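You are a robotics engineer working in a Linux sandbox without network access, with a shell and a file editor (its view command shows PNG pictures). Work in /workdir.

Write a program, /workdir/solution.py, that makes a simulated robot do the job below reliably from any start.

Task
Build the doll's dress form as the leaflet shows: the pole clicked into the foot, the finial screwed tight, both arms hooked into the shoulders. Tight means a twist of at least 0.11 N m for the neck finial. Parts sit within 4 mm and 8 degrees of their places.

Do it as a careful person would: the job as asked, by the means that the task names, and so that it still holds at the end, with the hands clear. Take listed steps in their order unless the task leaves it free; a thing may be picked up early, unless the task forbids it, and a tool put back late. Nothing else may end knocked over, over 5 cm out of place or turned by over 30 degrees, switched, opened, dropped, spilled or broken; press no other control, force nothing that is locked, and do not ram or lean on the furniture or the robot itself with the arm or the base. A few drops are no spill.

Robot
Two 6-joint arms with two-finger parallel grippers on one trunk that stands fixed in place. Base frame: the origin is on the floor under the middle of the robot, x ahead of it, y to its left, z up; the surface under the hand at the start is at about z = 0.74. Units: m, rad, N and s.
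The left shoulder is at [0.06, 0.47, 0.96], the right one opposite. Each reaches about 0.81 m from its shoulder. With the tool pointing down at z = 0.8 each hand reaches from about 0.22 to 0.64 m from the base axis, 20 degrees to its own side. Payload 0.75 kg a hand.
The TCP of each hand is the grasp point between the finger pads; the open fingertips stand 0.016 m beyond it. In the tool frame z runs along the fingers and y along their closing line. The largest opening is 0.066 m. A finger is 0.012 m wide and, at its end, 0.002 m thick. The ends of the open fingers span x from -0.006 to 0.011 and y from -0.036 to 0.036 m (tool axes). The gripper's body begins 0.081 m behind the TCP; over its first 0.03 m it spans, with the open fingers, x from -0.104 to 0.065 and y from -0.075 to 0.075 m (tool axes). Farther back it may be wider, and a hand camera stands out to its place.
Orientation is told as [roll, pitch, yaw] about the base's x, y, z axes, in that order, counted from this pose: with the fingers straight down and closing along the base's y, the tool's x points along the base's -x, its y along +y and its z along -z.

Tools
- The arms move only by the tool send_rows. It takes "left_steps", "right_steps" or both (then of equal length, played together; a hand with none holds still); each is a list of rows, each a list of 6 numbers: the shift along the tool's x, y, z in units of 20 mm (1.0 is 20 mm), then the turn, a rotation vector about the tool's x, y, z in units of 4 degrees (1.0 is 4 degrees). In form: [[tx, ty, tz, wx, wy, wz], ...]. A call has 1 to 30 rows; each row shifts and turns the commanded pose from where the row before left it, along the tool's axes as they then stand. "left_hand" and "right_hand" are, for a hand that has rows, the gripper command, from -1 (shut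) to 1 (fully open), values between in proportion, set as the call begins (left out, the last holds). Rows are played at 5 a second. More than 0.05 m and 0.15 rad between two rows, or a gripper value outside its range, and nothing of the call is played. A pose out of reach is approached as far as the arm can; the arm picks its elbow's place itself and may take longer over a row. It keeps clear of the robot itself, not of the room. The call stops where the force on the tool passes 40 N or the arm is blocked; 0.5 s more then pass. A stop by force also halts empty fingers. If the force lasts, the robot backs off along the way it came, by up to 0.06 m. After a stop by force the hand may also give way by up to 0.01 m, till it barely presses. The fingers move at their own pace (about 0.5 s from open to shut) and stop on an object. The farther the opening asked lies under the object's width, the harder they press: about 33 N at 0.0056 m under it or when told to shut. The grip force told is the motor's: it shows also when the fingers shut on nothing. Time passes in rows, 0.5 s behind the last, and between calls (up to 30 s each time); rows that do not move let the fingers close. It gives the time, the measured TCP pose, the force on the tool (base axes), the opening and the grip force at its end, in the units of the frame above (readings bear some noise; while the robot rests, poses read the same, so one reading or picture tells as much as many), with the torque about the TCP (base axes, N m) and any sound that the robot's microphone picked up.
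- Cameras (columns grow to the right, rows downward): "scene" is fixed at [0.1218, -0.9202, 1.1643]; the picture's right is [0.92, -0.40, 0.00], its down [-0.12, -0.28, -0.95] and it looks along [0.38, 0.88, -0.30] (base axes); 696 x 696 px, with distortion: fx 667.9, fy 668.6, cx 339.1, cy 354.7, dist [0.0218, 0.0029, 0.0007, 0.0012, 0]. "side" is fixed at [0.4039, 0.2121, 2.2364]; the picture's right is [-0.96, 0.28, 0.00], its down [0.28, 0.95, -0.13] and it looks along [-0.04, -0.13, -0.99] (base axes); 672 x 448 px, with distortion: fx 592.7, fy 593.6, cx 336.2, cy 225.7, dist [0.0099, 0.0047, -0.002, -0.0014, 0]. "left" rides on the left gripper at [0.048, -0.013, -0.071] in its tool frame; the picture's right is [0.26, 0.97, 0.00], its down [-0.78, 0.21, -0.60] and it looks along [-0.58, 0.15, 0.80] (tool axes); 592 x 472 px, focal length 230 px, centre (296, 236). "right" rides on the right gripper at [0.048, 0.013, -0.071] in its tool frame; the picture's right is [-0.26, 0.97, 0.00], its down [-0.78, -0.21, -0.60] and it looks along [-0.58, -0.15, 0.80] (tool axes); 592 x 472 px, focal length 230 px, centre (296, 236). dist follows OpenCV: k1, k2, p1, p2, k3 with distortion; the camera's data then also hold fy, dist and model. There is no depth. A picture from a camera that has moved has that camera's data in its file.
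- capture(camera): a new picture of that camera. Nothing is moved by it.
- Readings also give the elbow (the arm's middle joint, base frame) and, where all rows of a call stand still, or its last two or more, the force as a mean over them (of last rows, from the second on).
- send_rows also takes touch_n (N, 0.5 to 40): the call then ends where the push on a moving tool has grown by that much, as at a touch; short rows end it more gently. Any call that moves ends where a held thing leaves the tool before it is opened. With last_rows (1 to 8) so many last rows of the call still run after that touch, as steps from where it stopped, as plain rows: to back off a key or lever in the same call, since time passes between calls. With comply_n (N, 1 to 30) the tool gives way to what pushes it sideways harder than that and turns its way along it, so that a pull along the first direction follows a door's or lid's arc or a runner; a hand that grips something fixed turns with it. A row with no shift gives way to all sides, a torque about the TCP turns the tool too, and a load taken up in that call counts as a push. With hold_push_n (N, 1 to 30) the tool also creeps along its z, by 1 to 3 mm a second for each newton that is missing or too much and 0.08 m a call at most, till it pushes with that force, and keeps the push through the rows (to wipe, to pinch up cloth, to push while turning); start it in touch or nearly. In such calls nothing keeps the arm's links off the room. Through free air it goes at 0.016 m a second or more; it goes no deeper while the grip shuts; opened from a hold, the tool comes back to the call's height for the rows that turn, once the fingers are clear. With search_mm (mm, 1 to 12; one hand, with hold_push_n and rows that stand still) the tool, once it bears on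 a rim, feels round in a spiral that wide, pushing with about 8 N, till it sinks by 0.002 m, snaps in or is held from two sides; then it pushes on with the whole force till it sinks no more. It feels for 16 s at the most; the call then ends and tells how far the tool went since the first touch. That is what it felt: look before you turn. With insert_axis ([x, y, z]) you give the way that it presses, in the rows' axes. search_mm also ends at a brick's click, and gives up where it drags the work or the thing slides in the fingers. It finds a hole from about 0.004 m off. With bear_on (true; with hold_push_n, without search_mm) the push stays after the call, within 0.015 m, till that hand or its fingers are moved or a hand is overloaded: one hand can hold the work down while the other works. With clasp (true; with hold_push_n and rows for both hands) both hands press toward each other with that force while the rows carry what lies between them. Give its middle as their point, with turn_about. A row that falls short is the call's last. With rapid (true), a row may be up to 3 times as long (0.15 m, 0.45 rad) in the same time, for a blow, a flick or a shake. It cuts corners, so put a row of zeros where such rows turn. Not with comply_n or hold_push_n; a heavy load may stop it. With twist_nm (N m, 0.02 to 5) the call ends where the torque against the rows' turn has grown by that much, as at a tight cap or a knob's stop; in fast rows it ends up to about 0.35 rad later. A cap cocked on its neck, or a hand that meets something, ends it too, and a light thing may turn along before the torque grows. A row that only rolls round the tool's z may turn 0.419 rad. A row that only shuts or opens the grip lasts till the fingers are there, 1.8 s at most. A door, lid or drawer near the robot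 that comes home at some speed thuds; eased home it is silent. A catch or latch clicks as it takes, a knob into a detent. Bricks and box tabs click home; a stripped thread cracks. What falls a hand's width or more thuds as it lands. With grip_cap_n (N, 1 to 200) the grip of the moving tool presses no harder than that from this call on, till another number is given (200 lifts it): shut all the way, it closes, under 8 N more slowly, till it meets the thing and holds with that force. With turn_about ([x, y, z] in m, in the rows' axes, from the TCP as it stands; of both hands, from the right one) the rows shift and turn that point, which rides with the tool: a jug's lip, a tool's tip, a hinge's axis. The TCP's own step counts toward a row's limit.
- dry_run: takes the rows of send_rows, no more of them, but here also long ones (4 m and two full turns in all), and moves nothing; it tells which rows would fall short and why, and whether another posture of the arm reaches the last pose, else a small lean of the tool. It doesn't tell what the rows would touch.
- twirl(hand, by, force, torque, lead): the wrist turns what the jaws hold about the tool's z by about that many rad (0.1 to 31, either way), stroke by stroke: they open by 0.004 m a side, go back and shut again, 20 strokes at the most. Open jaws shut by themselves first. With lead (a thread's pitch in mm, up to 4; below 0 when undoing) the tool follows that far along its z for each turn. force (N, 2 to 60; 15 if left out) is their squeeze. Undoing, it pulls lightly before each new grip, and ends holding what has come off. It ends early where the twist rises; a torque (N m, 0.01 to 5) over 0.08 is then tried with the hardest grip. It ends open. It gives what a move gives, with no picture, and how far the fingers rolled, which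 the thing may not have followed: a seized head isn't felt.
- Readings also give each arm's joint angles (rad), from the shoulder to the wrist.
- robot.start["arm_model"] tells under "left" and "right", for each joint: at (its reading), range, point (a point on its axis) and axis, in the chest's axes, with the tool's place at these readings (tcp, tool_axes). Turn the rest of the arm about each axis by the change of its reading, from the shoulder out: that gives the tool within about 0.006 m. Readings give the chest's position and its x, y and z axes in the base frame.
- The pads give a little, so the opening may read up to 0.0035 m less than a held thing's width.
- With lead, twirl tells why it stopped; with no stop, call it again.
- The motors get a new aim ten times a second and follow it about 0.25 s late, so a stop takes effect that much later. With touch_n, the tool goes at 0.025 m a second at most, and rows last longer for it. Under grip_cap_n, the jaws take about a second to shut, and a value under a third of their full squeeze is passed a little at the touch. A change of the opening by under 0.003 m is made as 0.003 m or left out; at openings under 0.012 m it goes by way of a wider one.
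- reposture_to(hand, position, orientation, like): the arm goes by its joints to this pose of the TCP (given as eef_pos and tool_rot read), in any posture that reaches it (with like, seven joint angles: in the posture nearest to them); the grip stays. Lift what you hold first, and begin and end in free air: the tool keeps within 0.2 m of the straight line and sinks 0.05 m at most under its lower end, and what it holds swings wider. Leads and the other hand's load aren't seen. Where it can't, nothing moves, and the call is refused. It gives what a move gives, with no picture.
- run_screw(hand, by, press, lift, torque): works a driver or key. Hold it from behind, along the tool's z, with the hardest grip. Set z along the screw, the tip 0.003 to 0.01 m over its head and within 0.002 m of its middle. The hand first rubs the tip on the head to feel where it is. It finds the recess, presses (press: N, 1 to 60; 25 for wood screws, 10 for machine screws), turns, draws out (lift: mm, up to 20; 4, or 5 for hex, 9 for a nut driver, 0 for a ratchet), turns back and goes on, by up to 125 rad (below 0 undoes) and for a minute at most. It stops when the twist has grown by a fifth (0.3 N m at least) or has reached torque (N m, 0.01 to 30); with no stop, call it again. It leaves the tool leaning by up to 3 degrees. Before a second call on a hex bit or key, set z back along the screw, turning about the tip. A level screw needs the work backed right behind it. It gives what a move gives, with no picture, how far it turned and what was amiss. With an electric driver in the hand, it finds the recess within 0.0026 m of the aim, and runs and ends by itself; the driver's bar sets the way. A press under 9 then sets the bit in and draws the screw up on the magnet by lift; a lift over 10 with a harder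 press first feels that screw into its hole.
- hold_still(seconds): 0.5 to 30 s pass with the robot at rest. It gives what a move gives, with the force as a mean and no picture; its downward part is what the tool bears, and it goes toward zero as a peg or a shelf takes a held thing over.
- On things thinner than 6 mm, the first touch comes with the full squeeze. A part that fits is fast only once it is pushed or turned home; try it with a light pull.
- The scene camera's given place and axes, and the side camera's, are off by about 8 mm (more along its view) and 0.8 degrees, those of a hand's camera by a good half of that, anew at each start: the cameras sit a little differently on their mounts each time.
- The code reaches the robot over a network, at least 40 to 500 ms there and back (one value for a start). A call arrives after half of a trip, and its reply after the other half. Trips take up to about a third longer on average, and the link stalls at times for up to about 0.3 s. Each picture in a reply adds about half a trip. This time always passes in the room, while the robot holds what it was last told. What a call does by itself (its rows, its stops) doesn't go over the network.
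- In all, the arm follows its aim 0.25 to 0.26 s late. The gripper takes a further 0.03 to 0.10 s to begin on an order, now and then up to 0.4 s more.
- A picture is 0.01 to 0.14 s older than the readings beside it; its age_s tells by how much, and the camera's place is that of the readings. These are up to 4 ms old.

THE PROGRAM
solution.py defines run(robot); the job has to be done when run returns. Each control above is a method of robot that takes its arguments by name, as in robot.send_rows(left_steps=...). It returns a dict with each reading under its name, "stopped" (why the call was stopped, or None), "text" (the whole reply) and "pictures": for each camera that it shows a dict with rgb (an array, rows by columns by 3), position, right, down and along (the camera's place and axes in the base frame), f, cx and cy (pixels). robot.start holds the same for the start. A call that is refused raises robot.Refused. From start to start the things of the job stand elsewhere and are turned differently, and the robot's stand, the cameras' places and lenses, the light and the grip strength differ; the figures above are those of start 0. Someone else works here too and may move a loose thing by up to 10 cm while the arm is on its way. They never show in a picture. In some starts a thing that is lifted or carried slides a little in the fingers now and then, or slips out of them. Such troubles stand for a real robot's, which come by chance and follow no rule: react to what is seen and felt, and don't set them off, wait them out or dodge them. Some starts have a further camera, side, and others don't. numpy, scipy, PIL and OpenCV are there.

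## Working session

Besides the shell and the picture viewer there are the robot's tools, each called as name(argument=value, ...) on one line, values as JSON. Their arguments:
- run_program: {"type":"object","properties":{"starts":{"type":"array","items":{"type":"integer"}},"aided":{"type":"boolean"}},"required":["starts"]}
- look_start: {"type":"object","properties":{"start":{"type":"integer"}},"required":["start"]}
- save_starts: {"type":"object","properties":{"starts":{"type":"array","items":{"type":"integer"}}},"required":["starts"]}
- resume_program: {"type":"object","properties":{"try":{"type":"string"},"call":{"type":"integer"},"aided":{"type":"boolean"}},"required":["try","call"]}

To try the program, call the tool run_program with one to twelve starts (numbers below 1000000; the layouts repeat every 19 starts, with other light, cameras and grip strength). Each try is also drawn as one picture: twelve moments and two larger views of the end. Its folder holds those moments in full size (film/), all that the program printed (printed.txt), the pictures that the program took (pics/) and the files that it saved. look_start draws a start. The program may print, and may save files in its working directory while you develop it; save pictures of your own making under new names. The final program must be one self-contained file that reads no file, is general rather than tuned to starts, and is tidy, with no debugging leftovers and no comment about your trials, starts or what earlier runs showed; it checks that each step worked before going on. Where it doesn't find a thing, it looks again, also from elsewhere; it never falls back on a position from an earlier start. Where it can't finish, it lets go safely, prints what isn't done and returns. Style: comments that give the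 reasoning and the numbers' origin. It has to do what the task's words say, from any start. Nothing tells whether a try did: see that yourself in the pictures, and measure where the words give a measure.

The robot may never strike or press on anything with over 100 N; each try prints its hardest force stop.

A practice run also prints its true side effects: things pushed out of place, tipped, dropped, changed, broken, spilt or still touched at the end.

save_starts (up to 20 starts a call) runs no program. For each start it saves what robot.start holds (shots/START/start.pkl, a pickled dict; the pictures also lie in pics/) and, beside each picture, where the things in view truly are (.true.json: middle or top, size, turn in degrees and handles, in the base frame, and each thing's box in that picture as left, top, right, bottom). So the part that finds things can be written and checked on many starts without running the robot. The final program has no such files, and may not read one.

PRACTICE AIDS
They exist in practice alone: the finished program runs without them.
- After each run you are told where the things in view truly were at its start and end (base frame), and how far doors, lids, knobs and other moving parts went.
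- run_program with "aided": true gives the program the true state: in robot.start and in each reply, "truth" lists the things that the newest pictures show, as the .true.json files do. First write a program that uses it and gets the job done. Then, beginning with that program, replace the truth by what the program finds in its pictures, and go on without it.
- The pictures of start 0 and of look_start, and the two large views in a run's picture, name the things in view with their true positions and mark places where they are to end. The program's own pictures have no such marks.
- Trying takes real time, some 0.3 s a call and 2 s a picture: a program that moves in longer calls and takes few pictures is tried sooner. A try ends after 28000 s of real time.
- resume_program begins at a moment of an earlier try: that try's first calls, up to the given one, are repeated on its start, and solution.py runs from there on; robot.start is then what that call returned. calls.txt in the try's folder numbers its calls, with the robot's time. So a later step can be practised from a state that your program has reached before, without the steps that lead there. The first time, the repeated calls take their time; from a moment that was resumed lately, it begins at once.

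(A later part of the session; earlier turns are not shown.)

run_program(starts=[0,1,2,13], aided=true)

```text
start 0: the program ran to its end; ended at 384 s after 180 calls; force stops 3, the hardest at 40 N; side effects: none; picture: runs/028_start0/film.png
truly, at the start (base frame, m): dress form foot middle [0.43, 0.06, 0.754], turned -90.0 degrees; pole sleeve middle [0.524, -0.291, 0.77], turned 80.0 degrees; hip block middle [0.3, 0.245, 0.768], turned -90.0 degrees; waist disc middle [0.3, 0.38, 0.749], turned -90.0 degrees; waist block middle [0.4, 0.245, 0.759], turned -90.0 degrees; waist disc middle [0.421, 0.375, 0.749], turned -115.0 degrees; chest block middle [0.5, 0.245, 0.763], turned -90.0 degrees; shoulder block middle [0.5, 0.38, 0.755], turned -90.0 degrees; neck block middle [0.5, -0.21, 0.757], turned -90.0 degrees; padded arm middle [0.365, -0.173, 0.753], turned -90.0 degrees; padded arm middle [0.365, -0.258, 0.753], turned -90.0 degrees; square pole middle [0.402, -0.09, 0.762], turned -90.0 degrees; neck finial middle [0.5, -0.15, 0.761], turned -90.0 degrees; form block tray middle [0.4, 0.31, 0.746], turned -90.0 degrees; form fittings tray middle [0.4, -0.19, 0.748], turned -90.0 degrees
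truly, at the end (base frame, m): dress form foot middle [0.343, 0.073, 0.754], turned -88.0 degrees; pole sleeve middle [0.343, 0.073, 0.797], turned 91.0 degrees; hip block middle [0.329, 0.233, 0.768], turned -90.0 degrees; waist disc middle [0.3, 0.38, 0.749], turned -90.0 degrees; waist block middle [0.4, 0.245, 0.759], turned -90.0 degrees; waist disc middle [0.421, 0.375, 0.749], turned -115.0 degrees; chest block middle [0.5, 0.245, 0.763], turned -90.0 degrees; shoulder block middle [0.5, 0.38, 0.755], turned -90.0 degrees; neck block middle [0.5, -0.21, 0.757], turned -90.0 degrees; padded arm middle [0.365, -0.173, 0.753], turned -90.0 degrees; padded arm middle [0.365, -0.258, 0.753], turned -90.0 degrees; square pole middle [0.343, 0.073, 0.878], turned 1.0 degrees; neck finial middle [0.5, -0.15, 0.761], turned -90.0 degrees; form block tray middle [0.4, 0.31, 0.746], turned -90.0 degrees; form fittings tray middle [0.4, -0.19, 0.748], turned -90.0 degrees; bobbin case middle [0.35, -0.57, 0.747], turned -90.0 degrees
Trouble: the left hand was stopped on its way.
Trouble: the left hand was stopped on its way.
Trouble: the left hand was stopped on its way.
Trouble: the hip has moved.
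KeyError('enough')
left: 11 ['hip']

start 1: the program ran to its end; ended at 914 s after 457 calls; force stops 1, the hardest at 45 N; side effects: none; picture: runs/028_start1/film.png
truly, at the start (base frame, m): dress form foot middle [0.43, 0.01, 0.754], turned -90.0 degrees; pole sleeve middle [0.582, -0.277, 0.765], turned -15.0 degrees; hip block middle [0.3, 0.195, 0.768], turned -90.0 degrees; waist disc middle [0.341, 0.337, 0.749], turned 38.0 degrees; waist block middle [0.4, 0.195, 0.759], turned -90.0 degrees; waist disc middle [0.404, 0.433, 0.744], turned -176.0 degrees; chest block middle [0.5, 0.195, 0.763], turned -90.0 degrees; shoulder block middle [0.498, 0.309, 0.755], turned 28.0 degrees; neck block middle [0.493, -0.279, 0.757], turned 42.0 degrees; padded arm middle [0.365, -0.223, 0.753], turned -90.0 degrees; padded arm middle [0.365, -0.308, 0.753], turned -90.0 degrees; square pole middle [0.402, -0.14, 0.762], turned -90.0 degrees; neck finial middle [0.5, -0.2, 0.761], turned -90.0 degrees; form block tray middle [0.4, 0.26, 0.746], turned -90.0 degrees; form fittings tray middle [0.4, -0.24, 0.748], turned -90.0 degrees
truly, at the end (base frame, m): dress form foot middle [0.35, 0.053, 0.754], turned -93.0 degrees; pole sleeve middle [0.349, 0.053, 0.797], turned -1.0 degrees; hip block middle [0.349, 0.053, 0.845], turned -92.0 degrees; waist disc middle [0.349, 0.053, 0.872], turned 88.0 degrees; waist block middle [0.349, 0.053, 0.89], turned -91.0 degrees; waist disc middle [0.349, 0.053, 0.909], turned 90.0 degrees; chest block middle [0.349, 0.053, 0.931], turned -91.0 degrees; shoulder block middle [0.349, 0.053, 0.959], turned -91.0 degrees; neck block middle [0.349, 0.053, 0.981], turned 89.0 degrees; padded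 arm middle [0.367, -0.218, 0.753], turned -90.0 degrees; padded arm middle [0.367, -0.304, 0.753], turned -90.0 degrees; square pole middle [0.35, 0.053, 0.878], turned -92.0 degrees; neck finial middle [0.35, 0.053, 1.009], turned -163.0 degrees; form fittings tray middle [0.402, -0.236, 0.748], turned -90.0 degrees; form block tray middle [0.4, 0.26, 0.746], turned -90.0 degrees; bobbin case middle [0.35, -0.62, 0.747], turned -90.0 degrees
Trouble: the left hand was stopped on its way.
Trouble: the form has moved.
Trouble: the form has moved.
Trouble: the form has moved.
KeyError('enough')
left: 2 ['first arm']

start 2: the program ran to its end; ended at 1276 s after 677 calls; force stops 0; side effects: df waist is still touched; df finial is still touched; picture: runs/028_start2/film.png
truly, at the start (base frame, m): dress form foot middle [0.48, 0.01, 0.754], turned -90.0 degrees; pole sleeve middle [0.631, -0.392, 0.765], turned 12.0 degrees; hip block middle [0.35, 0.195, 0.768], turned -90.0 degrees; waist disc middle [0.36, 0.336, 0.749], turned 158.0 degrees; waist block middle [0.45, 0.195, 0.759], turned -90.0 degrees; waist disc middle [0.461, 0.327, 0.749], turned 59.0 degrees; chest block middle [0.55, 0.195, 0.763], turned -90.0 degrees; shoulder block middle [0.55, 0.33, 0.755], turned -90.0 degrees; neck block middle [0.643, -0.331, 0.752], turned -19.0 degrees; padded arm middle [0.415, -0.223, 0.753], turned -90.0 degrees; padded arm middle [0.415, -0.308, 0.753], turned -90.0 degrees; square pole middle [0.452, -0.14, 0.762], turned -90.0 degrees; neck finial middle [0.55, -0.2, 0.761], turned -90.0 degrees; form block tray middle [0.45, 0.26, 0.746], turned -90.0 degrees; form fittings tray middle [0.45, -0.24, 0.748], turned -90.0 degrees
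truly, at the end (base frame, m): dress form foot middle [0.348, 0.051, 0.757], turned -97.0 degrees; pole sleeve middle [0.348, 0.054, 0.799], turned 84.0 degrees; hip block middle [0.348, 0.057, 0.847], turned -96.0 degrees; waist disc middle [0.348, 0.058, 0.874], turned -96.0 degrees; waist block middle [0.348, 0.06, 0.893], turned -94.0 degrees; waist disc middle [0.348, 0.061, 0.911], turned 85.0 degrees; chest block middle [0.348, 0.062, 0.934], turned -97.0 degrees; shoulder block middle [0.349, 0.064, 0.962], turned -98.0 degrees; neck block middle [0.349, 0.066, 0.983], turned -9.0 degrees; padded arm middle [0.415, -0.223, 0.753], turned -90.0 degrees; padded arm middle [0.415, -0.308, 0.753], turned -90.0 degrees; square pole middle [0.348, 0.059, 0.88], turned -97.0 degrees; neck finial middle [0.349, 0.068, 1.011], turned 136.0 degrees; form block tray middle [0.451, 0.259, 0.746], turned -90.0 degrees; form fittings tray middle [0.45, -0.24, 0.748], turned -90.0 degrees
Trouble: the hip has moved.
Trouble: the hip does not go in.
Trouble: the finial does not get tight.
Trouble: the finial was missed.
KeyError('enough')
left: 3 ['finial']

start 13: the program ran to its end; ended at 799 s after 428 calls; force stops 0; side effects: none; picture: runs/028_start13/film.png
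truly, at the start (base frame, m): dress form foot middle [0.53, 0.06, 0.754], turned -90.0 degrees; pole sleeve middle [0.639, -0.387, 0.765], turned 135.0 degrees; hip block middle [0.4, 0.245, 0.768], turned -90.0 degrees; waist disc middle [0.444, 0.385, 0.749], turned -98.0 degrees; waist block middle [0.5, 0.245, 0.759], turned -90.0 degrees; waist disc middle [0.521, 0.408, 0.749], turned 89.0 degrees; chest block middle [0.6, 0.245, 0.763], turned -90.0 degrees; shoulder block middle [0.601, 0.396, 0.755], turned -93.0 degrees; neck block middle [0.618, -0.223, 0.757], turned 88.0 degrees; padded arm middle [0.465, -0.172, 0.753], turned -90.0 degrees; padded arm middle [0.465, -0.257, 0.753], turned -90.0 degrees; square pole middle [0.502, -0.09, 0.762], turned -90.0 degrees; neck finial middle [0.6, -0.15, 0.761], turned -90.0 degrees; form block tray middle [0.5, 0.31, 0.746], turned -90.0 degrees; form fittings tray middle [0.5, -0.19, 0.748], turned -90.0 degrees
truly, at the end (base frame, m): dress form foot middle [0.355, 0.071, 0.754], turned -89.0 degrees; pole sleeve middle [0.354, 0.071, 0.797], turned 179.0 degrees; hip block middle [0.354, 0.071, 0.845], turned -90.0 degrees; waist disc middle [0.355, 0.07, 0.909], turned -89.0 degrees; waist block middle [0.355, 0.071, 0.891], turned -89.0 degrees; waist disc middle [0.355, 0.071, 0.872], turned 90.0 degrees; chest block middle [0.355, 0.071, 0.932], turned -90.0 degrees; shoulder block middle [0.494, 0.286, 0.755], turned 1.0 degrees; neck block middle [0.619, -0.223, 0.757], turned 88.0 degrees; padded arm middle [0.465, -0.172, 0.753], turned -90.0 degrees; padded arm middle [0.465, -0.257, 0.753], turned -90.0 degrees; square pole middle [0.355, 0.071, 0.878], turned 1.0 degrees; neck finial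 middle [0.6, -0.15, 0.761], turned -90.0 degrees; form block tray middle [0.498, 0.31, 0.746], turned -90.0 degrees; form fittings tray middle [0.5, -0.19, 0.748], turned -90.0 degrees
Trouble: the hip slipped out of the fingers.
Trouble: the shoulder does not go in.
Trouble: no free way for the left hand.
Trouble: the shoulder has moved.
KeyError('enough')
left: 6 ['shoulder']
```

```bash
cd /workdir/dev; wc -l src/*; ls; ls /workdir/runs | tail -20; cat build.py
```

```text
   89 src/a_head.py
  120 src/b_arm.py
  160 src/c_grid.py
  108 src/d_shape.py
   57 src/e_parts.py
  157 src/f_vision.py
  120 src/f_wchart.py
  142 src/g_move.py
  125 src/h_room.py
   83 src/i_search.py
  146 src/j_hand.py
  330 src/k_job.py
 1637 total
__pycache__
an1.py
an10.py
an11.py
an12.py
an13.py
an2.py
an3.py
an4.py
an5.py
an6.py
an7.py
an8.py
an9.py
bot.py
build.py
cal1.pkl
cal1.py
cal2.py
carve.py
col.py
dims.py
dims2.py
exp
fake.py
fing.py
fv.py
grid0.py
gridfit.py
kin.py
lagfit.py
lagfit2.py
lib.py
mont.py
off.py
plot.py
shapes0.py
src
stiff.py
sv.py
t1.py
t10.py
t2.py
t3.py
t4.py
t5.py
t6.py
t7.py
t8.py
t9.py
true025.pkl
truths.py
view.py
vz.py
025_start1
025_start10
025_start13
025_start15
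025_start2
025_start3
025_start5
025_start8
026_start0
026_start1
026_start13
026_start2
027_start0
027_start1
027_start13
027_start2
028_start0
028_start1
028_start13
028_start2
import glob,sys
src=''.join(open(f).read() for f in sorted(glob.glob('/workdir/dev/src/*.py')))
open('/workdir/dev/lib.py','w').write(src)
if len(sys.argv)>1:
    src+=open('/workdir/dev/exp/dbg.py').read()+open(f'/workdir/dev/exp/{sys.argv[1]}.py').read()
open('/workdir/solution.py','w').write(src)
compile(src,'solution.py','exec')
```

```bash
cd /workdir/dev; cat src/a_head.py src/b_arm.py src/c_grid.py
```

```text
"""Build the doll's dress form as the leaflet shows."""
import collections
import contextlib
import functools
import itertools

import cv2
import numpy as np

TABLE = 0.74              # height of the bench, from the task's text
MM = 1e-3
DEG = np.pi / 180
X, Y, Z = np.eye(3)


class Stuck(Exception):
    """A step could not be done."""


class Lost(Stuck):
    """A part is not where it was thought to be."""


# ---------------------------------------------------------------------------
# Poses are 4 x 4 matrices.

def unit(v):
    return v / np.maximum(np.linalg.norm(v, axis=-1, keepdims=True), 1e-12)


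def norm(v):
    return float(np.linalg.norm(v))


def rot(vector):
    return cv2.Rodrigues(np.asarray(vector, float))[0]


def rotvec(R):
    return cv2.Rodrigues(np.ascontiguousarray(R[:3, :3]))[0].ravel()


def pose(p=(0, 0, 0), R=np.eye(3)):
    T = np.eye(4)
    T[:3, :3], T[:3, 3] = R, p
    return T


def inv(T):
    return pose(-T[:3, :3].T @ T[:3, 3], T[:3, :3].T)


def apply(T, points):
    return np.asarray(points) @ T[:3, :3].T + T[:3, 3]


def moved(T, shift=(0, 0, 0), turn=(0, 0, 0)):
    """T shifted, and turned about its own origin, both in the outer frame's axes."""
    return pose(T[:3, 3] + shift, rot(turn) @ T[:3, :3])


def offset(T, goal):
    """The shift and the turn that `moved` needs to take T to the goal."""
    return np.r_[goal[:3, 3] - T[:3, 3], rotvec(goal[:3, :3] @ T[:3, :3].T)]


def apart(T, U):
    """The distance between two poses, with turns counted at 0.2 m, the length of a hand."""
    return norm(offset(T, U) * np.repeat([1, 0.2], 3))


def wrap(angle, period=2 * np.pi):
    return (angle + period / 2) % period - period / 2


def heading(v):
    return float(np.arctan2(v[1], v[0]))


def level(azimuth):
    return np.array([np.cos(azimuth), np.sin(azimuth), 0.0])


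DOWN = np.diag([-1.0, 1.0, -1.0])      # the tool's axes at roll = pitch = yaw = 0


def hand_pose(p, azimuth, tilt):
    """Fingers down, then tipped by `tilt` toward `azimuth`; the closing line stays level."""
    return pose(p, rot(azimuth * Z) @ rot(-tilt * Y) @ DOWN)


# ---------------------------------------------------------------------------
# The arms

JOINTS = [0, 1, 3, 4, 5, 6]            # the third of the seven readings is always zero
LINK_TO_TOOL = np.array([[0, 0, 1.0], [0, 1, 0], [-1, 0, 0]])


class Arm:
    """Kinematics of one arm, and what is known of its state.

    `bias` (added to the joint readings) and `mount` (the camera on the tool) are
    found from the pictures, see Calibration.
    """

    # Fitted to where moves end: by how much (rad) a joint sags per metre of the hand's lever,
    # and by how much it trails its command, without load and per metre of that lever.
    SAG = np.array([0, 52, 26, 78, 22, 0]) * 1e-3
    FRICTION, GEAR_FRICTION = np.array([[2, 2, 6.5, 2.5, 2.5, 1.5], [0, 39, 0, 0, 0, 0]]) * 1e-3
    STIFFNESS = np.array([100, 240, 450, 60, 200, 10])   # N m per rad, from readings while pressing

    def __init__(self, name, start):
        self.name = name
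        self.side = 1 if name == "right" else -1      # the left arm is the right one's mirror image
        model = start["arm_model"][name]
        points = np.array(model["point"]) + np.round(start["chest position"], 3)
        tcp = np.array(model["tcp"]) + np.round(start["chest position"], 3)
        self.shoulder = points[1]
        upper = points[3] - points[1]
        self.lengths = norm(upper), norm(points[5] - points[3]), norm(tcp - points[5])
        self.crank = np.arccos(upper[2] / norm(upper)) - model["at"][1]
        self.limits = np.array(model["range"])[JOINTS]
        self.q = np.array(model["at"])[JOINTS]
        self.command = self.fk(self.q)
        self.told_mount = inv(self.command) @ camera_pose(start["pictures"][name])
        self.mount = self.told_mount
        self.bias = np.zeros(6)
        self.droop = np.zeros(6)                      # what `lead` leaves over, learnt from where moves end
        self.held = None
        self.mat_colour = None
        self.read(start)

    def frames(self, q):
        """The tool's pose, and a point on each joint's axis with that axis."""
        upper, fore, tool = self.lengths
        base = rot(self.side * q[0] * Z)
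        forearm = base @ rot((q[1] + q[2] - np.pi / 2) * Y)
        rolled = forearm @ rot(self.side * q[3] * X)
        hand = rolled @ rot(q[4] * Y) @ rot(self.side * q[5] * X)
        elbow = self.shoulder + upper * base @ [np.sin(q[1] + self.crank), 0, np.cos(q[1] + self.crank)]
        wrist = elbow + fore * forearm[:, 0]
        points = np.array([self.shoulder, self.shoulder, elbow, wrist, wrist, wrist])
        axes = np.array([self.side * Z, base[:, 1], base[:, 1], self.side * forearm[:, 0],
                         rolled[:, 1], self.side * hand[:, 0]])
        return pose(wrist + tool * hand[:, 0], hand @ LINK_TO_TOOL), points, axes

    def fk(self, q):
        return self.frames(q)[0]

    def jacobian(self, q, point=(0, 0, 0)):
        """How a point of the tool (tool axes) shifts, and the tool turns, with the joints."""
        T, points, axes = self.frames(q)
        return np.r_[np.cross(axes, apply(T, point) - points).T, axes.T]

    def ik(self, T):
        """Joint angles with the elbow up and the wrist bent down, or None if out of reach."""
        upper, fore, tool = self.lengths
        v = T[:3, 3] - tool * T[:3, 2] - self.shoulder
        r = norm(v)
        if not 0.1 < r < upper + fore:
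            return None
        lean = np.arccos(v[2] / r) - np.arccos((upper ** 2 + r ** 2 - fore ** 2) / (2 * upper * r))
        bend = np.arccos((r ** 2 - upper ** 2 - fore ** 2) / (2 * upper * fore))
        forearm = rot(heading(v) * Z) @ rot((lean + bend - np.pi / 2) * Y)
        W = forearm.T @ T[:3, :3] @ LINK_TO_TOOL.T
        return np.array([self.side * heading(v), lean - self.crank, bend + self.crank,
                         self.side * np.arctan2(W[1, 0], -W[2, 0]), np.arccos(np.clip(W[0, 0], -1, 1)),
                         self.side * np.arctan2(W[0, 1], W[0, 2])])

    def ease(self, T):
        """How far (rad) the posture for T is from a joint's end, a stretched elbow or a straight wrist."""
        q = self.ik(T)
        if q is None:
            return -1.0
        ends = np.minimum(q - self.bias - self.limits[:, 0], self.limits[:, 1] - q + self.bias)
        return min(ends.min(), q[2] - self.crank - 0.2, q[4] - 0.15, 2.5 - abs(q[3]))

    def lead(self, q, way=0):
        """The command that lets the joints rest at the readings q, when they last went this way (-1 to 1 each)."""
        lever = self.jacobian(q, -0.1 * Z)[2]
        return self.fk(q + self.droop + self.SAG * lever + way * (self.FRICTION + self.GEAR_FRICTION * np.abs(lever)))

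    def read(self, reply):
        """Take over a reply. The TCP's position is told finer than the joint angles, so it refines them."""
        q = np.array(reply[self.name + "_joint angles"])[JOINTS]
        J = self.jacobian(q)[:3]
        miss = np.array(reply[self.name + "_eef_pos"]) - self.fk(q)[:3, 3]
        self.q = q + J.T @ np.linalg.solve(J @ J.T + 0.01 * np.eye(3), miss)
        self.gap = reply[self.name + "_finger_gap"]
        self.force = np.array(reply[self.name + "_force"])

    @property
    def tool(self):
        """Where the tool truly is."""
        return self.fk(self.q + self.bias)

    def release(self):
        """Note that the held part is free now, where the hand has it."""
        part, self.held = self.held, None
        part.pose = self.tool @ part.pose
        return part

    def outward(self, point):
        return heading(point - self.shoulder)


def camera_pose(picture):
    U, _, V = np.linalg.svd(np.c_[picture["right"], picture["down"], picture["along"]])
    return pose(picture["position"], U @ V)


# ---------------------------------------------------------------------------
# Self-calibration. The readings are off by millimetres and degrees, while the fits have
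# 0.3 mm of play. The cutting mat's ruled squares give a hand camera's true pose.

SQUARE = 0.05             # the ruling's pitch, measured against the trays' known size


def mat_mask(rgb):
    r, g, b = cv2.GaussianBlur(rgb.astype(np.float32), (0, 0), 1.5).transpose(2, 0, 1)
    green = (g > 1.08 * r) & (g > 1.05 * b)
    if green.sum() < 500:
        return np.zeros(green.shape, np.uint8)
    green &= g > 0.42 * np.percentile(g[green], 75)      # the black fingers mirror the mat dimly
    return cv2.morphologyEx(green.astype(np.uint8), cv2.MORPH_CLOSE, np.ones((3, 3)))


def ruling_points(rgb):
    """Points on the crests of the mat's pale lines, and the lines' normals, in pixels."""
    mat = cv2.erode(mat_mask(rgb), np.ones((11, 11))) > 0
    if not mat.any():
        return np.zeros((0, 2)), np.zeros((0, 2))
    light = np.log(cv2.GaussianBlur(rgb.astype(np.float32) @ np.float32([.45, .4, .15]), (0, 0), 1.2) + 8)
    gx, gy, xx, yy, xy = (cv2.Sobel(light, -1, i, j) / (8 if i + j == 1 else 4)
                          for i, j in ((1, 0), (0, 1), (2, 0), (0, 2), (1, 1)))
    curve = np.maximum(np.hypot((xx - yy) / 2, xy) - (xx + yy) / 2, 1e-6)
    angle = 0.5 * np.arctan2(-2 * xy, yy - xx)
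    to_crest = (gx * np.cos(angle) + gy * np.sin(angle)) / curve
    grain = 1.48 * np.median(np.abs(xx[mat]))
    crest = mat & (np.abs(to_crest) < 0.6) & (curve > max(2.5 * grain, 0.003))
    crest[:3] = crest[-3:] = crest[:, :3] = crest[:, -3:] = False
    _, labels, stats, _ = cv2.connectedComponentsWithStats(crest.astype(np.uint8))
    crest &= stats[labels, cv2.CC_STAT_AREA] >= 8
    c, s, total = (cv2.GaussianBlur(crest * curve * w, (0, 0), 2.5)
                   for w in (np.cos(2 * angle), np.sin(2 * angle), 1))
    crest &= np.hypot(c, s) > 0.8 * total                # straight runs only, no crossings
    v, u = np.nonzero(crest)
    own, mean = angle[crest], 0.5 * np.arctan2(s, c)[crest]
    points = np.c_[u, v] + to_crest[crest][:, None] * np.c_[np.cos(own), np.sin(own)]
    return points, np.c_[np.cos(mean), np.sin(mean)]


def pose_over_mat(picture, guess, slack):
    """The camera's pose in the mat's frame (lines at whole squares, the mat at z = 0).

    Returns it with its information matrix, or None if too little ruling shows.
    `slack` is how far (rad) the guess's turn may be off.
    """
    uv, n = ruling_points(picture["rgb"])
    p, R = guess[:3, 3], guess[:3, :3]
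    rays = np.c_[(uv - (picture["cx"], picture["cy"])) / picture["f"], np.ones(len(uv))]
    steep = unit(rays) @ R[2] < -0.3
    rays, n = rays[steep], n[steep]
    if len(rays) < 150:
        return None
    # The turn: each bit of line spans a plane with the camera that must hold the x or the y axis.
    planes = unit(np.cross(rays, np.c_[-n[:, 1], n[:, 0], np.zeros(len(n))]))
    for scale in (0.12, 0.08, 0.05, 0.03, 0.03, 0.03):
        W = planes @ R.T
        k = (np.abs(W[:, 0]) < np.abs(W[:, 1])).astype(int)      # the coordinate that the line keeps
        along = np.eye(3)[1 - k]
        r, J = (W * along).sum(1), np.cross(W, along)
        w = 0.1 / (scale * (1 + (r / scale) ** 2)) ** 2
        R = rot(-np.linalg.solve((J.T * w) @ J + np.eye(3) / slack ** 2,
                                 (J.T * w) @ r + rotvec(R @ guess[:3, :3].T) / slack ** 2)) @ R
    rays, k = rays[np.abs(r) < 0.08], k[np.abs(r) < 0.08]
    if min(k.sum(), (1 - k).sum()) < 40:
        return None
    # The height at which the lines repeat with the right pitch; their phase gives x and y.
    i, D = np.arange(len(k)), rays @ R.T
    heights = p[2] + np.arange(-0.4, 0.4, 0.02) * slack
    waves = unit(D)[:, 2] ** 2 * np.exp(-2j * np.pi * heights[:, None] * D[i, k] / D[:, 2] / SQUARE)
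    waves = np.c_[waves[:, k == 0].sum(1), waves[:, k == 1].sum(1)]
    best = np.abs(waves).sum(1).argmax()
    xy = -np.angle(waves[best]) / (2 * np.pi) * SQUARE
    p = np.r_[p[:2] + wrap(xy - p[:2], SQUARE), heights[best]]
    # All six together, on the points' distance from their lines in pixels.
    for scale in (4, 3, 2, 1.5, 1, 0.7, 0.5, 0.5):
        D = rays @ R.T
        line = np.round((p[k] - p[2] * D[i, k] / D[:, 2]) / SQUARE) * SQUARE
        plane, by_shift = np.zeros((2, len(k), 3))
        plane[i, k], plane[:, 2] = -p[2], p[k] - line
        by_shift[i, k], by_shift[:, 2] = D[:, 2], -D[i, k]
        gain = picture["f"] / np.linalg.norm((plane @ R)[:, :2], axis=1)
        r, J = (plane * D).sum(1) * gain, np.c_[by_shift, np.cross(D, plane)] * gain[:, None]
        w = 1 / (1 + (r / scale) ** 2) ** 2
        info = (J.T * w) @ J + 10 * np.eye(6)
        step = -np.linalg.solve(info, (J.T * w) @ r)
        p, R = p + step[:3], rot(step[3:]) @ R
    # Neighbouring points err alike, so each counts as if good to 1 px though they scatter by 0.2.
    return (pose(p, R), info) if np.mean(np.abs(r) < 1) > 0.85 else None


class Calibration:
    """Least squares for both arms' joint biases and camera mounts and for where the mat lies."""

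    # Expected sizes: per arm six biases, the mount's shift and turn; then the mat's x, y and turn.
    SPREAD = np.r_[np.tile(np.r_[.008, .005, .005, .03, .02, .08, [.004] * 3, [.008] * 3], 2), 1, 1, .01]
    # What the model leaves unexplained in one picture.
    NOISE = np.diag(np.r_[[0.3 * MM] * 3, [1.2e-3] * 3] ** 2)

    def __init__(self, arms):
        self.arms = arms
        self.x = np.zeros(len(self.SPREAD))
        self.sights = []

    @property
    def mat(self):
        return pose((self.x[24], self.x[25], TABLE), rot(self.x[26] * Z))

    def count(self, arm):
        return sum(sight[0] is arm for sight in self.sights)

    def locate(self, arm, picture):
        """The true pose of the camera for a new picture, which also betters the calibration."""
        q = arm.ik(camera_pose(picture) @ inv(arm.told_mount))
        if q is not None and np.abs(q - arm.q).max() < 0.2:
            arm.q = q
        settled = self.count(arm) >= 5
        guess = arm.tool @ arm.mount
        tries = (pose_over_mat(picture, inv(self.mat) @ guess, slack) for slack in (0.07, 0.03, 0.01)[2 * settled:])
        found = next(filter(None, tries), None)
        if found is None:
            return guess
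        seen, cov = found[0], np.linalg.inv(found[1])
        miss = offset(guess, self.mat @ seen)
        if settled and (norm(miss[:3]) > 8 * MM or norm(miss[3:]) > 2 * DEG):
            return guess
        if not settled:
            # All squares look alike. The camera's turn and height, which don't hang on that,
            # first take out most of the arm's error; then the nearest square is the right one.
            self.solve(self.sights + [(arm, arm.q, seen, cov + np.diag([1, 1, 0, 0, 0, 0]))])
            place = (inv(self.mat) @ arm.tool @ arm.mount)[:2, 3]
            seen[:2, 3] = place + wrap(seen[:2, 3] - place, SQUARE)
        self.sights.append((arm, arm.q, seen, cov))
        self.solve(self.sights)
        guess = arm.tool @ arm.mount
        step = self.NOISE @ np.linalg.solve(self.NOISE + cov, offset(guess, self.mat @ seen))
        return moved(guess, step[:3], step[3:])

    def solve(self, sights):
        for _ in range(3 if len(sights) < 16 else 1):
            H, g = np.diag(self.SPREAD ** -2), -self.x / self.SPREAD ** 2
            for arm, q, seen, cov in sights:
                T, at = arm.fk(q + arm.bias), 12 * self.arms.index(arm)
                camera = self.mat @ seen
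                J = np.zeros((6, len(self.x)))
                J[:, at:at + 6] = arm.jacobian(q + arm.bias, arm.mount[:3, 3])
                J[:3, at + 6:at + 9] = J[3:, at + 9:at + 12] = T[:3, :3]
                J[0, 24] = J[1, 25] = J[5, 26] = -1
                J[:3, 26] = -np.cross(Z, camera[:3, 3] - self.mat[:3, 3])
                miss, W = offset(T @ arm.mount, camera), np.linalg.inv(self.NOISE + cov)
                if self.count(arm) > 6:                  # a picture taken under load counts less
                    W /= max(1, miss @ W @ miss / 12)
                H += J.T @ W @ J
                g += J.T @ W @ miss
            self.x += np.linalg.solve(H, g)
            for arm, x in zip(self.arms, self.x[:24].reshape(2, 12)):
                arm.bias, arm.mount = x[:6].copy(), moved(arm.told_mount, x[6:9], x[9:])
```

```bash
cd /workdir/dev; cat src/d_shape.py src/e_parts.py src/f_vision.py
```

```text
# ---------------------------------------------------------------------------
# Shapes. A solid is a convex body: 18 rows (nx, ny, nz, d) with n . p <= d inside.

def rings(*profile, sides=48, at=(0, 0, 0)):
    """Vertices [ring, corner] of a round or oval body from (z, radius) or (z, half x, half y), in mm."""
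    z, a, b = np.array([(ring[0], ring[1], ring[-1]) for ring in profile], float).T[..., None]
    angle = 2 * np.pi * (np.arange(sides) + 0.5) / sides
    grow = np.sqrt(2) if sides == 4 else 1
    return (np.stack([grow * a * np.cos(angle), grow * b * np.sin(angle), z + 0 * angle], -1) + at) * MM


def boxes(*profile):
    """Vertices of a square-cornered body from (z, x from, x to, y from, y to), in mm."""
    return np.array([[(x1, y1, z), (x0, y1, z), (x0, y0, z), (x1, y0, z)] for z, x0, x1, y0, y1 in profile]) * MM


def side_normals(V):
    W = np.roll(V, -1, 1)
    return unit(np.cross(W[1:] - V[:-1], V[1:] - W[:-1]))


def solids_of(V):
    V = V[:, ::max(1, V.shape[1] // 16)]
    N = side_normals(V)
    return np.array([np.r_[np.resize(np.c_[n, (n * low).sum(1)], (16, 4)), [[0, 0, -1, -low[0, 2]], [0, 0, 1, high[0, 2]]]]
                     for n, low, high in zip(N, V[:-1], V[1:])])


def carried(T, solids):
    n = solids[..., :3] @ T[:3, :3].T
    return np.concatenate([n, solids[..., 3:] + n @ T[:3, 3:]], -1)


def distance(solids, points):
    """A lower bound on each point's distance from the nearest solid; negative inside."""
    return (solids[..., :3] @ points.T - solids[..., 3:]).max(1).min(0)


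def hidden(solids, eye, points):
    """Which points the solids hide from the eye. They are shrunk a little, so none hides its own outline."""
    start = solids[..., :3] @ points.T - solids[..., 3:] + 0.3 * MM
    change = solids[..., :3] @ eye[:, None] - solids[..., 3:] + 0.3 * MM - start
    crossing = -start / np.where(np.abs(change) < 1e-12, 1e-12, change)
    enter, leave = np.where(change < 0, crossing, 0).max(1), np.where(change >= 0, crossing, 1).min(1)
    return (np.minimum(leave, 1) > np.maximum(enter, 0)).any(0)


class Shape:
    """Edges (two ends, two face normals), solids and surface points of a rigid thing."""

    def __init__(self, bodies=(), holes=(), parts=()):
        edges, solids, points = [], [], []
        for V in bodies:
            W, N = np.roll(V, -1, 1), side_normals(V)
            cap = np.tile(Z, (1, V.shape[1], 1))
            faces = np.concatenate([-cap, N, cap])
            edges += [np.stack([V, W, faces[:-1], faces[1:]], 2), np.stack([V[:-1], V[1:], np.roll(N, 1, 1), N], 2)]
            solids.append(solids_of(V))
            for low, high in zip(V[:-1], V[1:]):
                points += list(np.linspace(low, high, 2 + int(abs(high - low)[0, 2] / (12 * MM)))[:, ::max(1, len(low) // 16)])
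        for V in holes:                                  # outlines on a top face; the normals make them sharp
            edges.append(np.stack([V, np.roll(V, -1, 1), Z + 0 * V, 0.5 * Z + 0 * V], 2))
        for shape, T in parts:
            edges.append(np.concatenate([apply(T, shape.edges[:, :2]), shape.edges[:, 2:] @ T[:3, :3].T], 1))
            solids.append(carried(T, shape.solids))
            points.append(apply(T, shape.points))
        self.edges = np.concatenate([e.reshape(-1, 4, 3) for e in edges])
        self.solids, self.points = np.concatenate(solids), np.concatenate(points)
        self.sharp = (self.edges[:, 2] * self.edges[:, 3]).sum(1) < 0.85

    def outline(self, eye, step, limit=300):
        """Points that show as edges from the eye, about `step` rad apart, and the edges' directions."""
        A, B, one, two = self.edges.transpose(1, 0, 2)
        sight = eye - (A + B) / 2
        one, two = (one * unit(sight)).sum(1), (two * unit(sight)).sum(1)
        shown = ((one > 0) != (two > 0)) | (self.sharp & (np.minimum(one, two) > 0.08))
        A, along, sight = A[shown], (B - A)[shown], sight[shown]
        span = np.linalg.norm(np.cross(along, sight), axis=1) / (sight ** 2).sum(1)
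        span /= np.maximum(1, np.linalg.norm(along, axis=1) / 0.035)      # long edges tell no more than short ones
        ends = np.r_[0, np.cumsum(span)]
        step = max(step, ends[-1] / limit)
        at = np.arange(step / 2, ends[-1], step)
        k = np.searchsorted(ends, at) - 1
        points = A[k] + along[k] * ((at - ends[k]) / span[k])[:, None]
        seen = ~hidden(self.solids, eye, points)
        return points[seen], unit(along[k][seen])


# The gripper in the tool frame: the task's figures, filled in from pictures of one hand taken by the other.
FINGER = boxes((-81, -17, 19, 7, 28), (-46, -23, 26.5, 4, 29), (-40, -19, 23, 3, 24), (16.5, -4, 5.5, 0, 2.5))
HAND = [boxes((-112, -23, 25, -75, 75), (-81, -23, 25, -75, 75)),            # the fingers' rail
        boxes((-230, -28, 28, -32, 32), (-112, -28, 28, -32, 32)),           # the wrist
        boxes((-140, -112, -23, -34, 34), (-108, -118, -23, -34, 34), (-81, -104, -23, -34, 34)),   # a bracket
        boxes((-100, 25, 65, -28, 28), (-66, 38, 62, -28, 28))]              # the camera
MIRROR = np.diag([1.0, -1, 1, 1])


def finger_poses(gap):
    return pose(gap / 2 * Y), MIRROR @ pose(gap / 2 * Y)


@functools.lru_cache(256)
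def hand_shape(gap_mm, tips=True):
    """Its first six solids are the fingers. Without `tips` they lack the 25 mm that must come close to things."""
    finger = Shape([FINGER if tips else np.r_[FINGER[:-1], [FINGER[-1] + 0.45 * (FINGER[-2] - FINGER[-1])]]])
    return Shape(parts=[(finger, T) for T in finger_poses(gap_mm * MM)] + [(Shape(HAND), np.eye(4))])


# ---------------------------------------------------------------------------
# The kit. Sizes (mm) were measured in close pictures. Each part's z runs up the finished
# form from the middle of its underside, and its x along its longer width.

def square(z, x=0, half=(5.2, 5.2)):
    return rings((z, *half), sides=4, at=(x, 0, 0))


class Part:
    def __init__(self, name, colour, shape, period, grip_height, width, sides, ups=(Z,), flip=0, end=(0, 0, 0)):
        self.name, self.colour, self.shape = name, colour, shape
        self.turns = [pose(R=rot(a * DEG * Z)) for a in range(0, 360, period)]      # which leave it the same
        self.grip_point, self.width = grip_height * MM * Z, width * MM
        self.sides = sides                               # the azimuths (degrees) from which a hand may take it
        self.ups = [unit(np.array(up, float)) for up in ups]      # which of its directions is up where it rests
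        self.period, self.flip = period, flip            # flipped, the hand has its camera toward the part's top
        self.middle = (shape.points.min(0) + shape.points.max(0)) / 2 * Z
        self.height = shape.points[:, 2].max()
        self.end = np.array(end) * MM                    # its point that goes in first
        self.seat = None                                 # where it is to go, in the foot's frame
        self.rest = None                                 # where it was last picked up
        self.pose = None                                 # where it lies, or its pose in the hand that holds it


def kit():
    def block(name, colour, period, grip_height, *profile, slots=()):
        top = profile[-1][0]
        holes = [square(top)] + [square(top, x, (2.8, 5.85)) for x in slots]
        width = 2 * np.interp(grip_height, [ring[0] for ring in profile], [ring[-1] for ring in profile])
        sides = range(0, 360, 180 if period == 180 else 15)      # ovals fit the jaws only crosswise
        return Part(name, colour, Shape([rings(*profile)], holes), period, grip_height, width, sides)

    ball = [(22.3 - 10.7 * np.cos(a), 10.7 * np.sin(a)) for a in np.linspace(0.5, 3.05, 9)]
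    finial = Shape([rings((0, 16), (8.6, 16), (13.7, 6)), rings(*ball, sides=16)])
    pole = Shape([rings((0, 3.6), (3.5, 5), (240, 5), (244, 3.2), sides=4), rings((19, 11.8), (23, 11.8)),
                  rings((244, 2.8), (257.5, 2.8), sides=16)])
    arm = Shape([rings((0, 3), (1.5, 5.6), (4, 7.6), (8, 8.5), (53, 11.2), (96, 12), (108, 9.2), (110, 7.7), (112, 4.9),
                       sides=32),
                 boxes((112, -4, 38, -5, 5), (115, -4, 38, -5, 5)), boxes((96, 34, 38, -5, 5), (112, 34, 38, -5, 5))])
    lying = [(-0.12, 1, 0.03), (-0.12, -1, 0.03)]        # on its taper, with the hook's tip drooping
    return [block("foot", "iron", 90, 22, (0, 61.8), (6.9, 61.8), (10.6, 50), (20, 21.9), (27.8, 17.1)),
            Part("pole", "white", pole, 90, 120, 10, (0, 90, 180, 270), [X]),
            block("sleeve", "brown", 90, 36, (0, 11.9), (3.8, 14.2), (46.2, 14.2), (50, 11.9)),
            block("hip", "pink", 180, 25, (0, 40.3, 25.5), (4.3, 44.2, 27.9), (14.1, 46, 29), (30, 43.6, 27.4),
                  (46, 36.9, 23.2)),
            block("lower disc", "brown", 180, 4, (0, 36.4, 22.9), (8.9, 36.4, 22.9)),
            block("waist", "pink", 180, 18, (0, 36, 22.7), (28, 36, 22.7)),
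            block("upper disc", "brown", 180, 4, (0, 36.4, 22.9), (8.9, 36.4, 22.9)),
            block("chest", "pink", 180, 27, (0, 37.2, 23.3), (31, 46.3, 29.3), (36, 46, 29.1)),
            block("shoulder", "pink", 180, 10, (0, 46.3, 29.1), (8.1, 46.8, 29.4), (16.3, 43.3, 27.2),
                  (20.2, 33.6, 20.9), slots=(-26.1, 26.1)),
            block("neck", "pink", 90, 12, (0, 19), (24, 16)),
            Part("finial", "brown", finial, 15, 4, 32, range(0, 360, 15)),
            Part("first arm", "pink", arm, 360, 44, 21.4, (90, 270), lying, np.pi, (36, 0, 96)),
            Part("second arm", "pink", arm, 360, 44, 21.4, (90, 270), lying, np.pi, (36, 0, 96))]


# ---------------------------------------------------------------------------
# Seeing things

# Each material's shades as log(R/G), log(G/B) and log(G), less the mat's, which takes out the light and
# the camera's cast. They are cluster means of measured pixels, from shadow to sheen.
COLOURS = {"mat": [(0, 0, 0)],
           "tray": [(.6, .32, -.3), (.56, .21, .04), (.52, .15, .26), (.45, .11, .4), (.28, .1, .3)],
           "pink": [(.92, .07, -.87), (.79, -.09, -.29), (.72, -.12, 0), (.58, -.14, .2)],
           "brown": [(.82, .44, -.95), (.76, .29, -.68), (.69, .12, -.43), (.58, -.02, -.2)],
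           "iron": [(.36, -.17, -.55)],
           "white": [(.38, -.13, .3), (.28, -.21, .6)],
           "other": [(.6, .9, 0), (.35, -.05, -1.6)]}
SHADES = np.concatenate(list(COLOURS.values())).astype(np.float32)
COLOUR_OF_SHADE = np.repeat(np.eye(len(COLOURS), dtype=np.float32), [len(c) for c in COLOURS.values()], 0)


def log_colour(rgb):
    r, g, b = np.moveaxis(np.log(rgb + 4), -1, 0)
    return np.stack([r - g, g - b, g], -1)


def sample(image, uv):
    """The image at these pixel positions. OpenCV wants them as a table with rows of limited length."""
    count = uv[..., 0].size
    table = np.resize(uv.astype(np.float32), (count // 512 + 1, 512, 2))
    values = cv2.remap(image, table, None, cv2.INTER_LINEAR, borderMode=cv2.BORDER_REPLICATE)
    return values.reshape(-1, *image.shape[2:])[:count].reshape(uv.shape[:-1] + image.shape[2:])


class View:
    """A hand camera's picture with its true pose, and where both hands were."""

    def __init__(self, picture, camera, owner, arms):
        self.camera, self.f, self.centre = camera, picture["f"], np.array([picture["cx"], picture["cy"]])
        self.rgb = cv2.GaussianBlur(picture["rgb"].astype(np.float32), (0, 0), 0.7)
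        mat = mat_mask(picture["rgb"]) > 0
        if mat.mean() > 0.1 or owner.mat_colour is None:
            owner.mat_colour = np.median(log_colour(self.rgb[mat][::20]), 0) if mat.any() else np.zeros(3)
        self.mat_colour = owner.mat_colour
        self.tools = {arm: arm.tool for arm in arms}
        self.tools[owner] = camera @ inv(owner.mount)
        self.solids = np.concatenate([carried(self.tools[arm], hand_shape(round(arm.gap / MM)).solids[
            :6 if arm is owner else None]) for arm in arms])
        fingers = np.zeros(mat.shape, np.uint8)
        for T in finger_poses(owner.gap):
            uv = self.project(apply(self.tools[owner] @ T, FINGER))
            for i in range(len(uv) - 1):
                cv2.fillConvexPoly(fingers, cv2.convexHull(uv[i:i + 2].reshape(-1, 2).astype(np.int32)), 1)
        fingers[[0, -1]] = fingers[:, [0, -1]] = 1
        self.margin = cv2.distanceTransform(1 - fingers, cv2.DIST_L2, 3)     # pixels to a finger or the border

    def project(self, points):
        c = apply(inv(self.camera), points)
        return self.centre + self.f * c[..., :2] / np.maximum(c[..., 2:], 2 * MM)

    def votes(self, points):
        """For each point, how likely (0 to 1) its pixel is of each of the COLOURS; all 0 where it doesn't show."""
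        away = (log_colour(self.rgb[::2, ::2]) - self.mat_colour)[:, :, None] - SHADES
        odds = (1 + ((away / (0.045, 0.065, 0.35)) ** 2).sum(-1) / 4) ** -3 @ COLOUR_OF_SHADE
        odds *= (self.margin[::2, ::2, None] > 3) / (odds.sum(-1, keepdims=True) + 2e-3)
        u, v = np.clip(np.rint(self.project(points) / 2), 0, np.array(odds.shape[1::-1]) - 1).astype(int).T
        return odds.astype(np.float32)[v, u]

    def contrast(self, uv, normal, reach):
        """Edge strength across each point's edge, at half-pixel steps from -reach to reach."""
        across = np.arange(-reach - 0.5, reach + 0.6, 0.5)[:, None] * normal[:, None]
        strips = [sample(self.rgb, (uv + k * normal @ [[0, 1], [-1, 0]])[:, None] + across) for k in (-1.5, 0, 1.5)]
        mean = sum(strips) / 3
        step = np.linalg.norm(mean[:, 2:] - mean[:, :-2], axis=-1)
        slant = np.linalg.norm(strips[2] - strips[0], axis=-1)[:, 1:-1] / 3
        return step, np.maximum(step - slant, 0) / (0.02 * mean[:, 1:-1].mean(-1) + 2)


def edge_points(shape, T, view, solids, pivot):
    """The shape's visible edge points in a view, their normals, and how each moves along its normal with T."""
    eye = apply(inv(T), view.camera[:3, 3])
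    points, along = shape.outline(eye, 3 / view.f)
    uv = view.project(apply(T, points))
    margin = sample(view.margin, uv)
    keep = (uv > 3).all(1) & (uv < np.array(view.rgb.shape[1::-1]) - 4).all(1) & ((margin > 3) | (margin == 0))
    keep[keep] = ~hidden(np.r_[view.solids, solids], view.camera[:3, 3], apply(T, points[keep]))
    points, along, uv = points[keep], along[keep], uv[keep]
    R = (inv(view.camera) @ T)[:3, :3]
    plane = np.cross(points - eye, along)                # through the eye and the edge
    plane /= np.linalg.norm((plane @ R.T)[:, :2], axis=1, keepdims=True) + 1e-12
    gain = view.f / ((points - eye) @ R[2])
    return uv, (plane @ R.T)[:, :2], np.c_[plane, np.cross(points - pivot, plane)] * gain[:, None]


def nudged(T, step, pivot):
    return T @ moved(pose(pivot), step[:3], step[3:]) @ pose(-pivot)


NO_SOLIDS = np.zeros((0, 18, 4))


def fit(shape, T, views, spread, pivot=np.zeros(3), held_by=None, solids=NO_SOLIDS):
    """The pose near T that lays the shape's edges on the pictures', and the share of them that is borne out.

    `spread` is how far T may be off: shifts along and turns about the shape's own axes at `pivot`.
    With `held_by`, T is in that hand's tool frame. `solids` may stand in the way.
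    """
    spread, start, total = np.array(spread, float), T, np.zeros(6)
    random = np.random.default_rng(0)
    for stage in ("wide", "wide", 2, 1.5, 1.5):
        found = [(view, *edge_points(shape, view.tools[held_by] @ T if held_by else T, view, solids, pivot))
                 for view in views]
        found = [f for f in found if len(f[1])]
        if sum(len(f[1]) for f in found) < 15:
            return start, 0.0
        J = np.concatenate([f[3] for f in found]) * spread           # pixels per standard deviation
        rows, z = np.arange(len(J)), total / spread
        width = 1 if T is start else 0.3
        reach = stage if stage != "wide" else int(np.clip(3 * width * np.linalg.norm(J, axis=1).mean(), 3, 40))
        step, strength = map(np.concatenate, zip(*(view.contrast(uv, n, reach) for view, uv, n, _ in found)))
        strength = (strength ** 2 / (strength ** 2 + 4)).astype(np.float32)
        if stage == "wide":
            # Try many poses at once and close in on the best, so that no single wrong edge can catch the fit.
            crest = strength * (step >= cv2.dilate(step, np.ones((1, 5))))
            crest = cv2.distanceTransform((crest < 0.3).astype(np.uint8).reshape(1, -1), cv2.DIST_L1, 3).reshape(step.shape) / 2
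            mean, cov = np.zeros(6), np.eye(6) * (1.3 * width) ** 2
            for soft in np.geomspace(max(reach / 8, 1), 0.8, 5):
                tries = mean + np.r_[np.zeros((1, 6)), random.standard_normal((500, 6))] @ np.linalg.cholesky(cov).T
                at = np.clip(np.rint(2 * (tries @ J.T + reach)), 0, 4 * reach).astype(int)
                score = (1 / (1 + (crest / soft) ** 2))[rows, at].mean(1) - 0.004 * ((z + tries) ** 2).sum(1)
                best = tries[np.argsort(-score)[:25]]
                mean, cov = (best[0] + best.mean(0)) / 2, 1.3 * np.cov(best.T) + 1e-6 * np.eye(6)
            change = best[0]
        else:
            at = np.arange(-reach, reach + 0.1, 0.5)
            peak = (step[:, 1:-1] >= step[:, 2:]) & (step[:, 1:-1] > step[:, :-2])
            k = (peak * step[:, 1:-1] * np.exp(-(at[1:-1] / reach) ** 2)).argmax(1) + 1
            a, b, c = step[rows, k - 1], step[rows, k], step[rows, k + 1]
            miss = at[k] + 0.25 * (a - c) / np.minimum(a - 2 * b + c, -1e-6) * peak[rows, k - 1]
            sure, change = strength[rows, k] * peak[rows, k - 1], np.zeros(6)
            for _ in range(4):
                w = sure / (1 + ((miss - J @ change) / 0.7) ** 2)
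                change = np.linalg.solve((J.T * w) @ J + 2 * np.eye(6), (J.T * w) @ miss - 2 * z)
        total += change * spread
        T = nudged(start, total, pivot)
    return T, float(np.mean((sure > 0.25) & (np.abs(miss - J @ change) < 1)))


def squared(part, T, views):
    """T turned about the part's axis till the square hole in its top lies as the pictures show it."""
    angle = np.arange(48) * np.pi / 24
    # A circle of 6.2 mm runs outside the hole's sides and inside its dark corners.
    ring = apply(T, np.c_[6.2 * MM * np.cos(angle), 6.2 * MM * np.sin(angle), 0 * angle + part.height])
    wave = 0
    for view in views:
        uv, sight = view.project(ring), view.camera[:3, 3] - ring[0]
        if sample(view.margin, uv).min() > 2:
            weight = max(0, sight @ T[:3, 2]) ** 2 / norm(sight) ** 4
            wave += weight * np.log(sample(view.rgb, uv).sum(1) + 12) @ np.exp(4j * angle)
    return T @ pose(R=rot(np.angle(wave) / 4 * Z))
```

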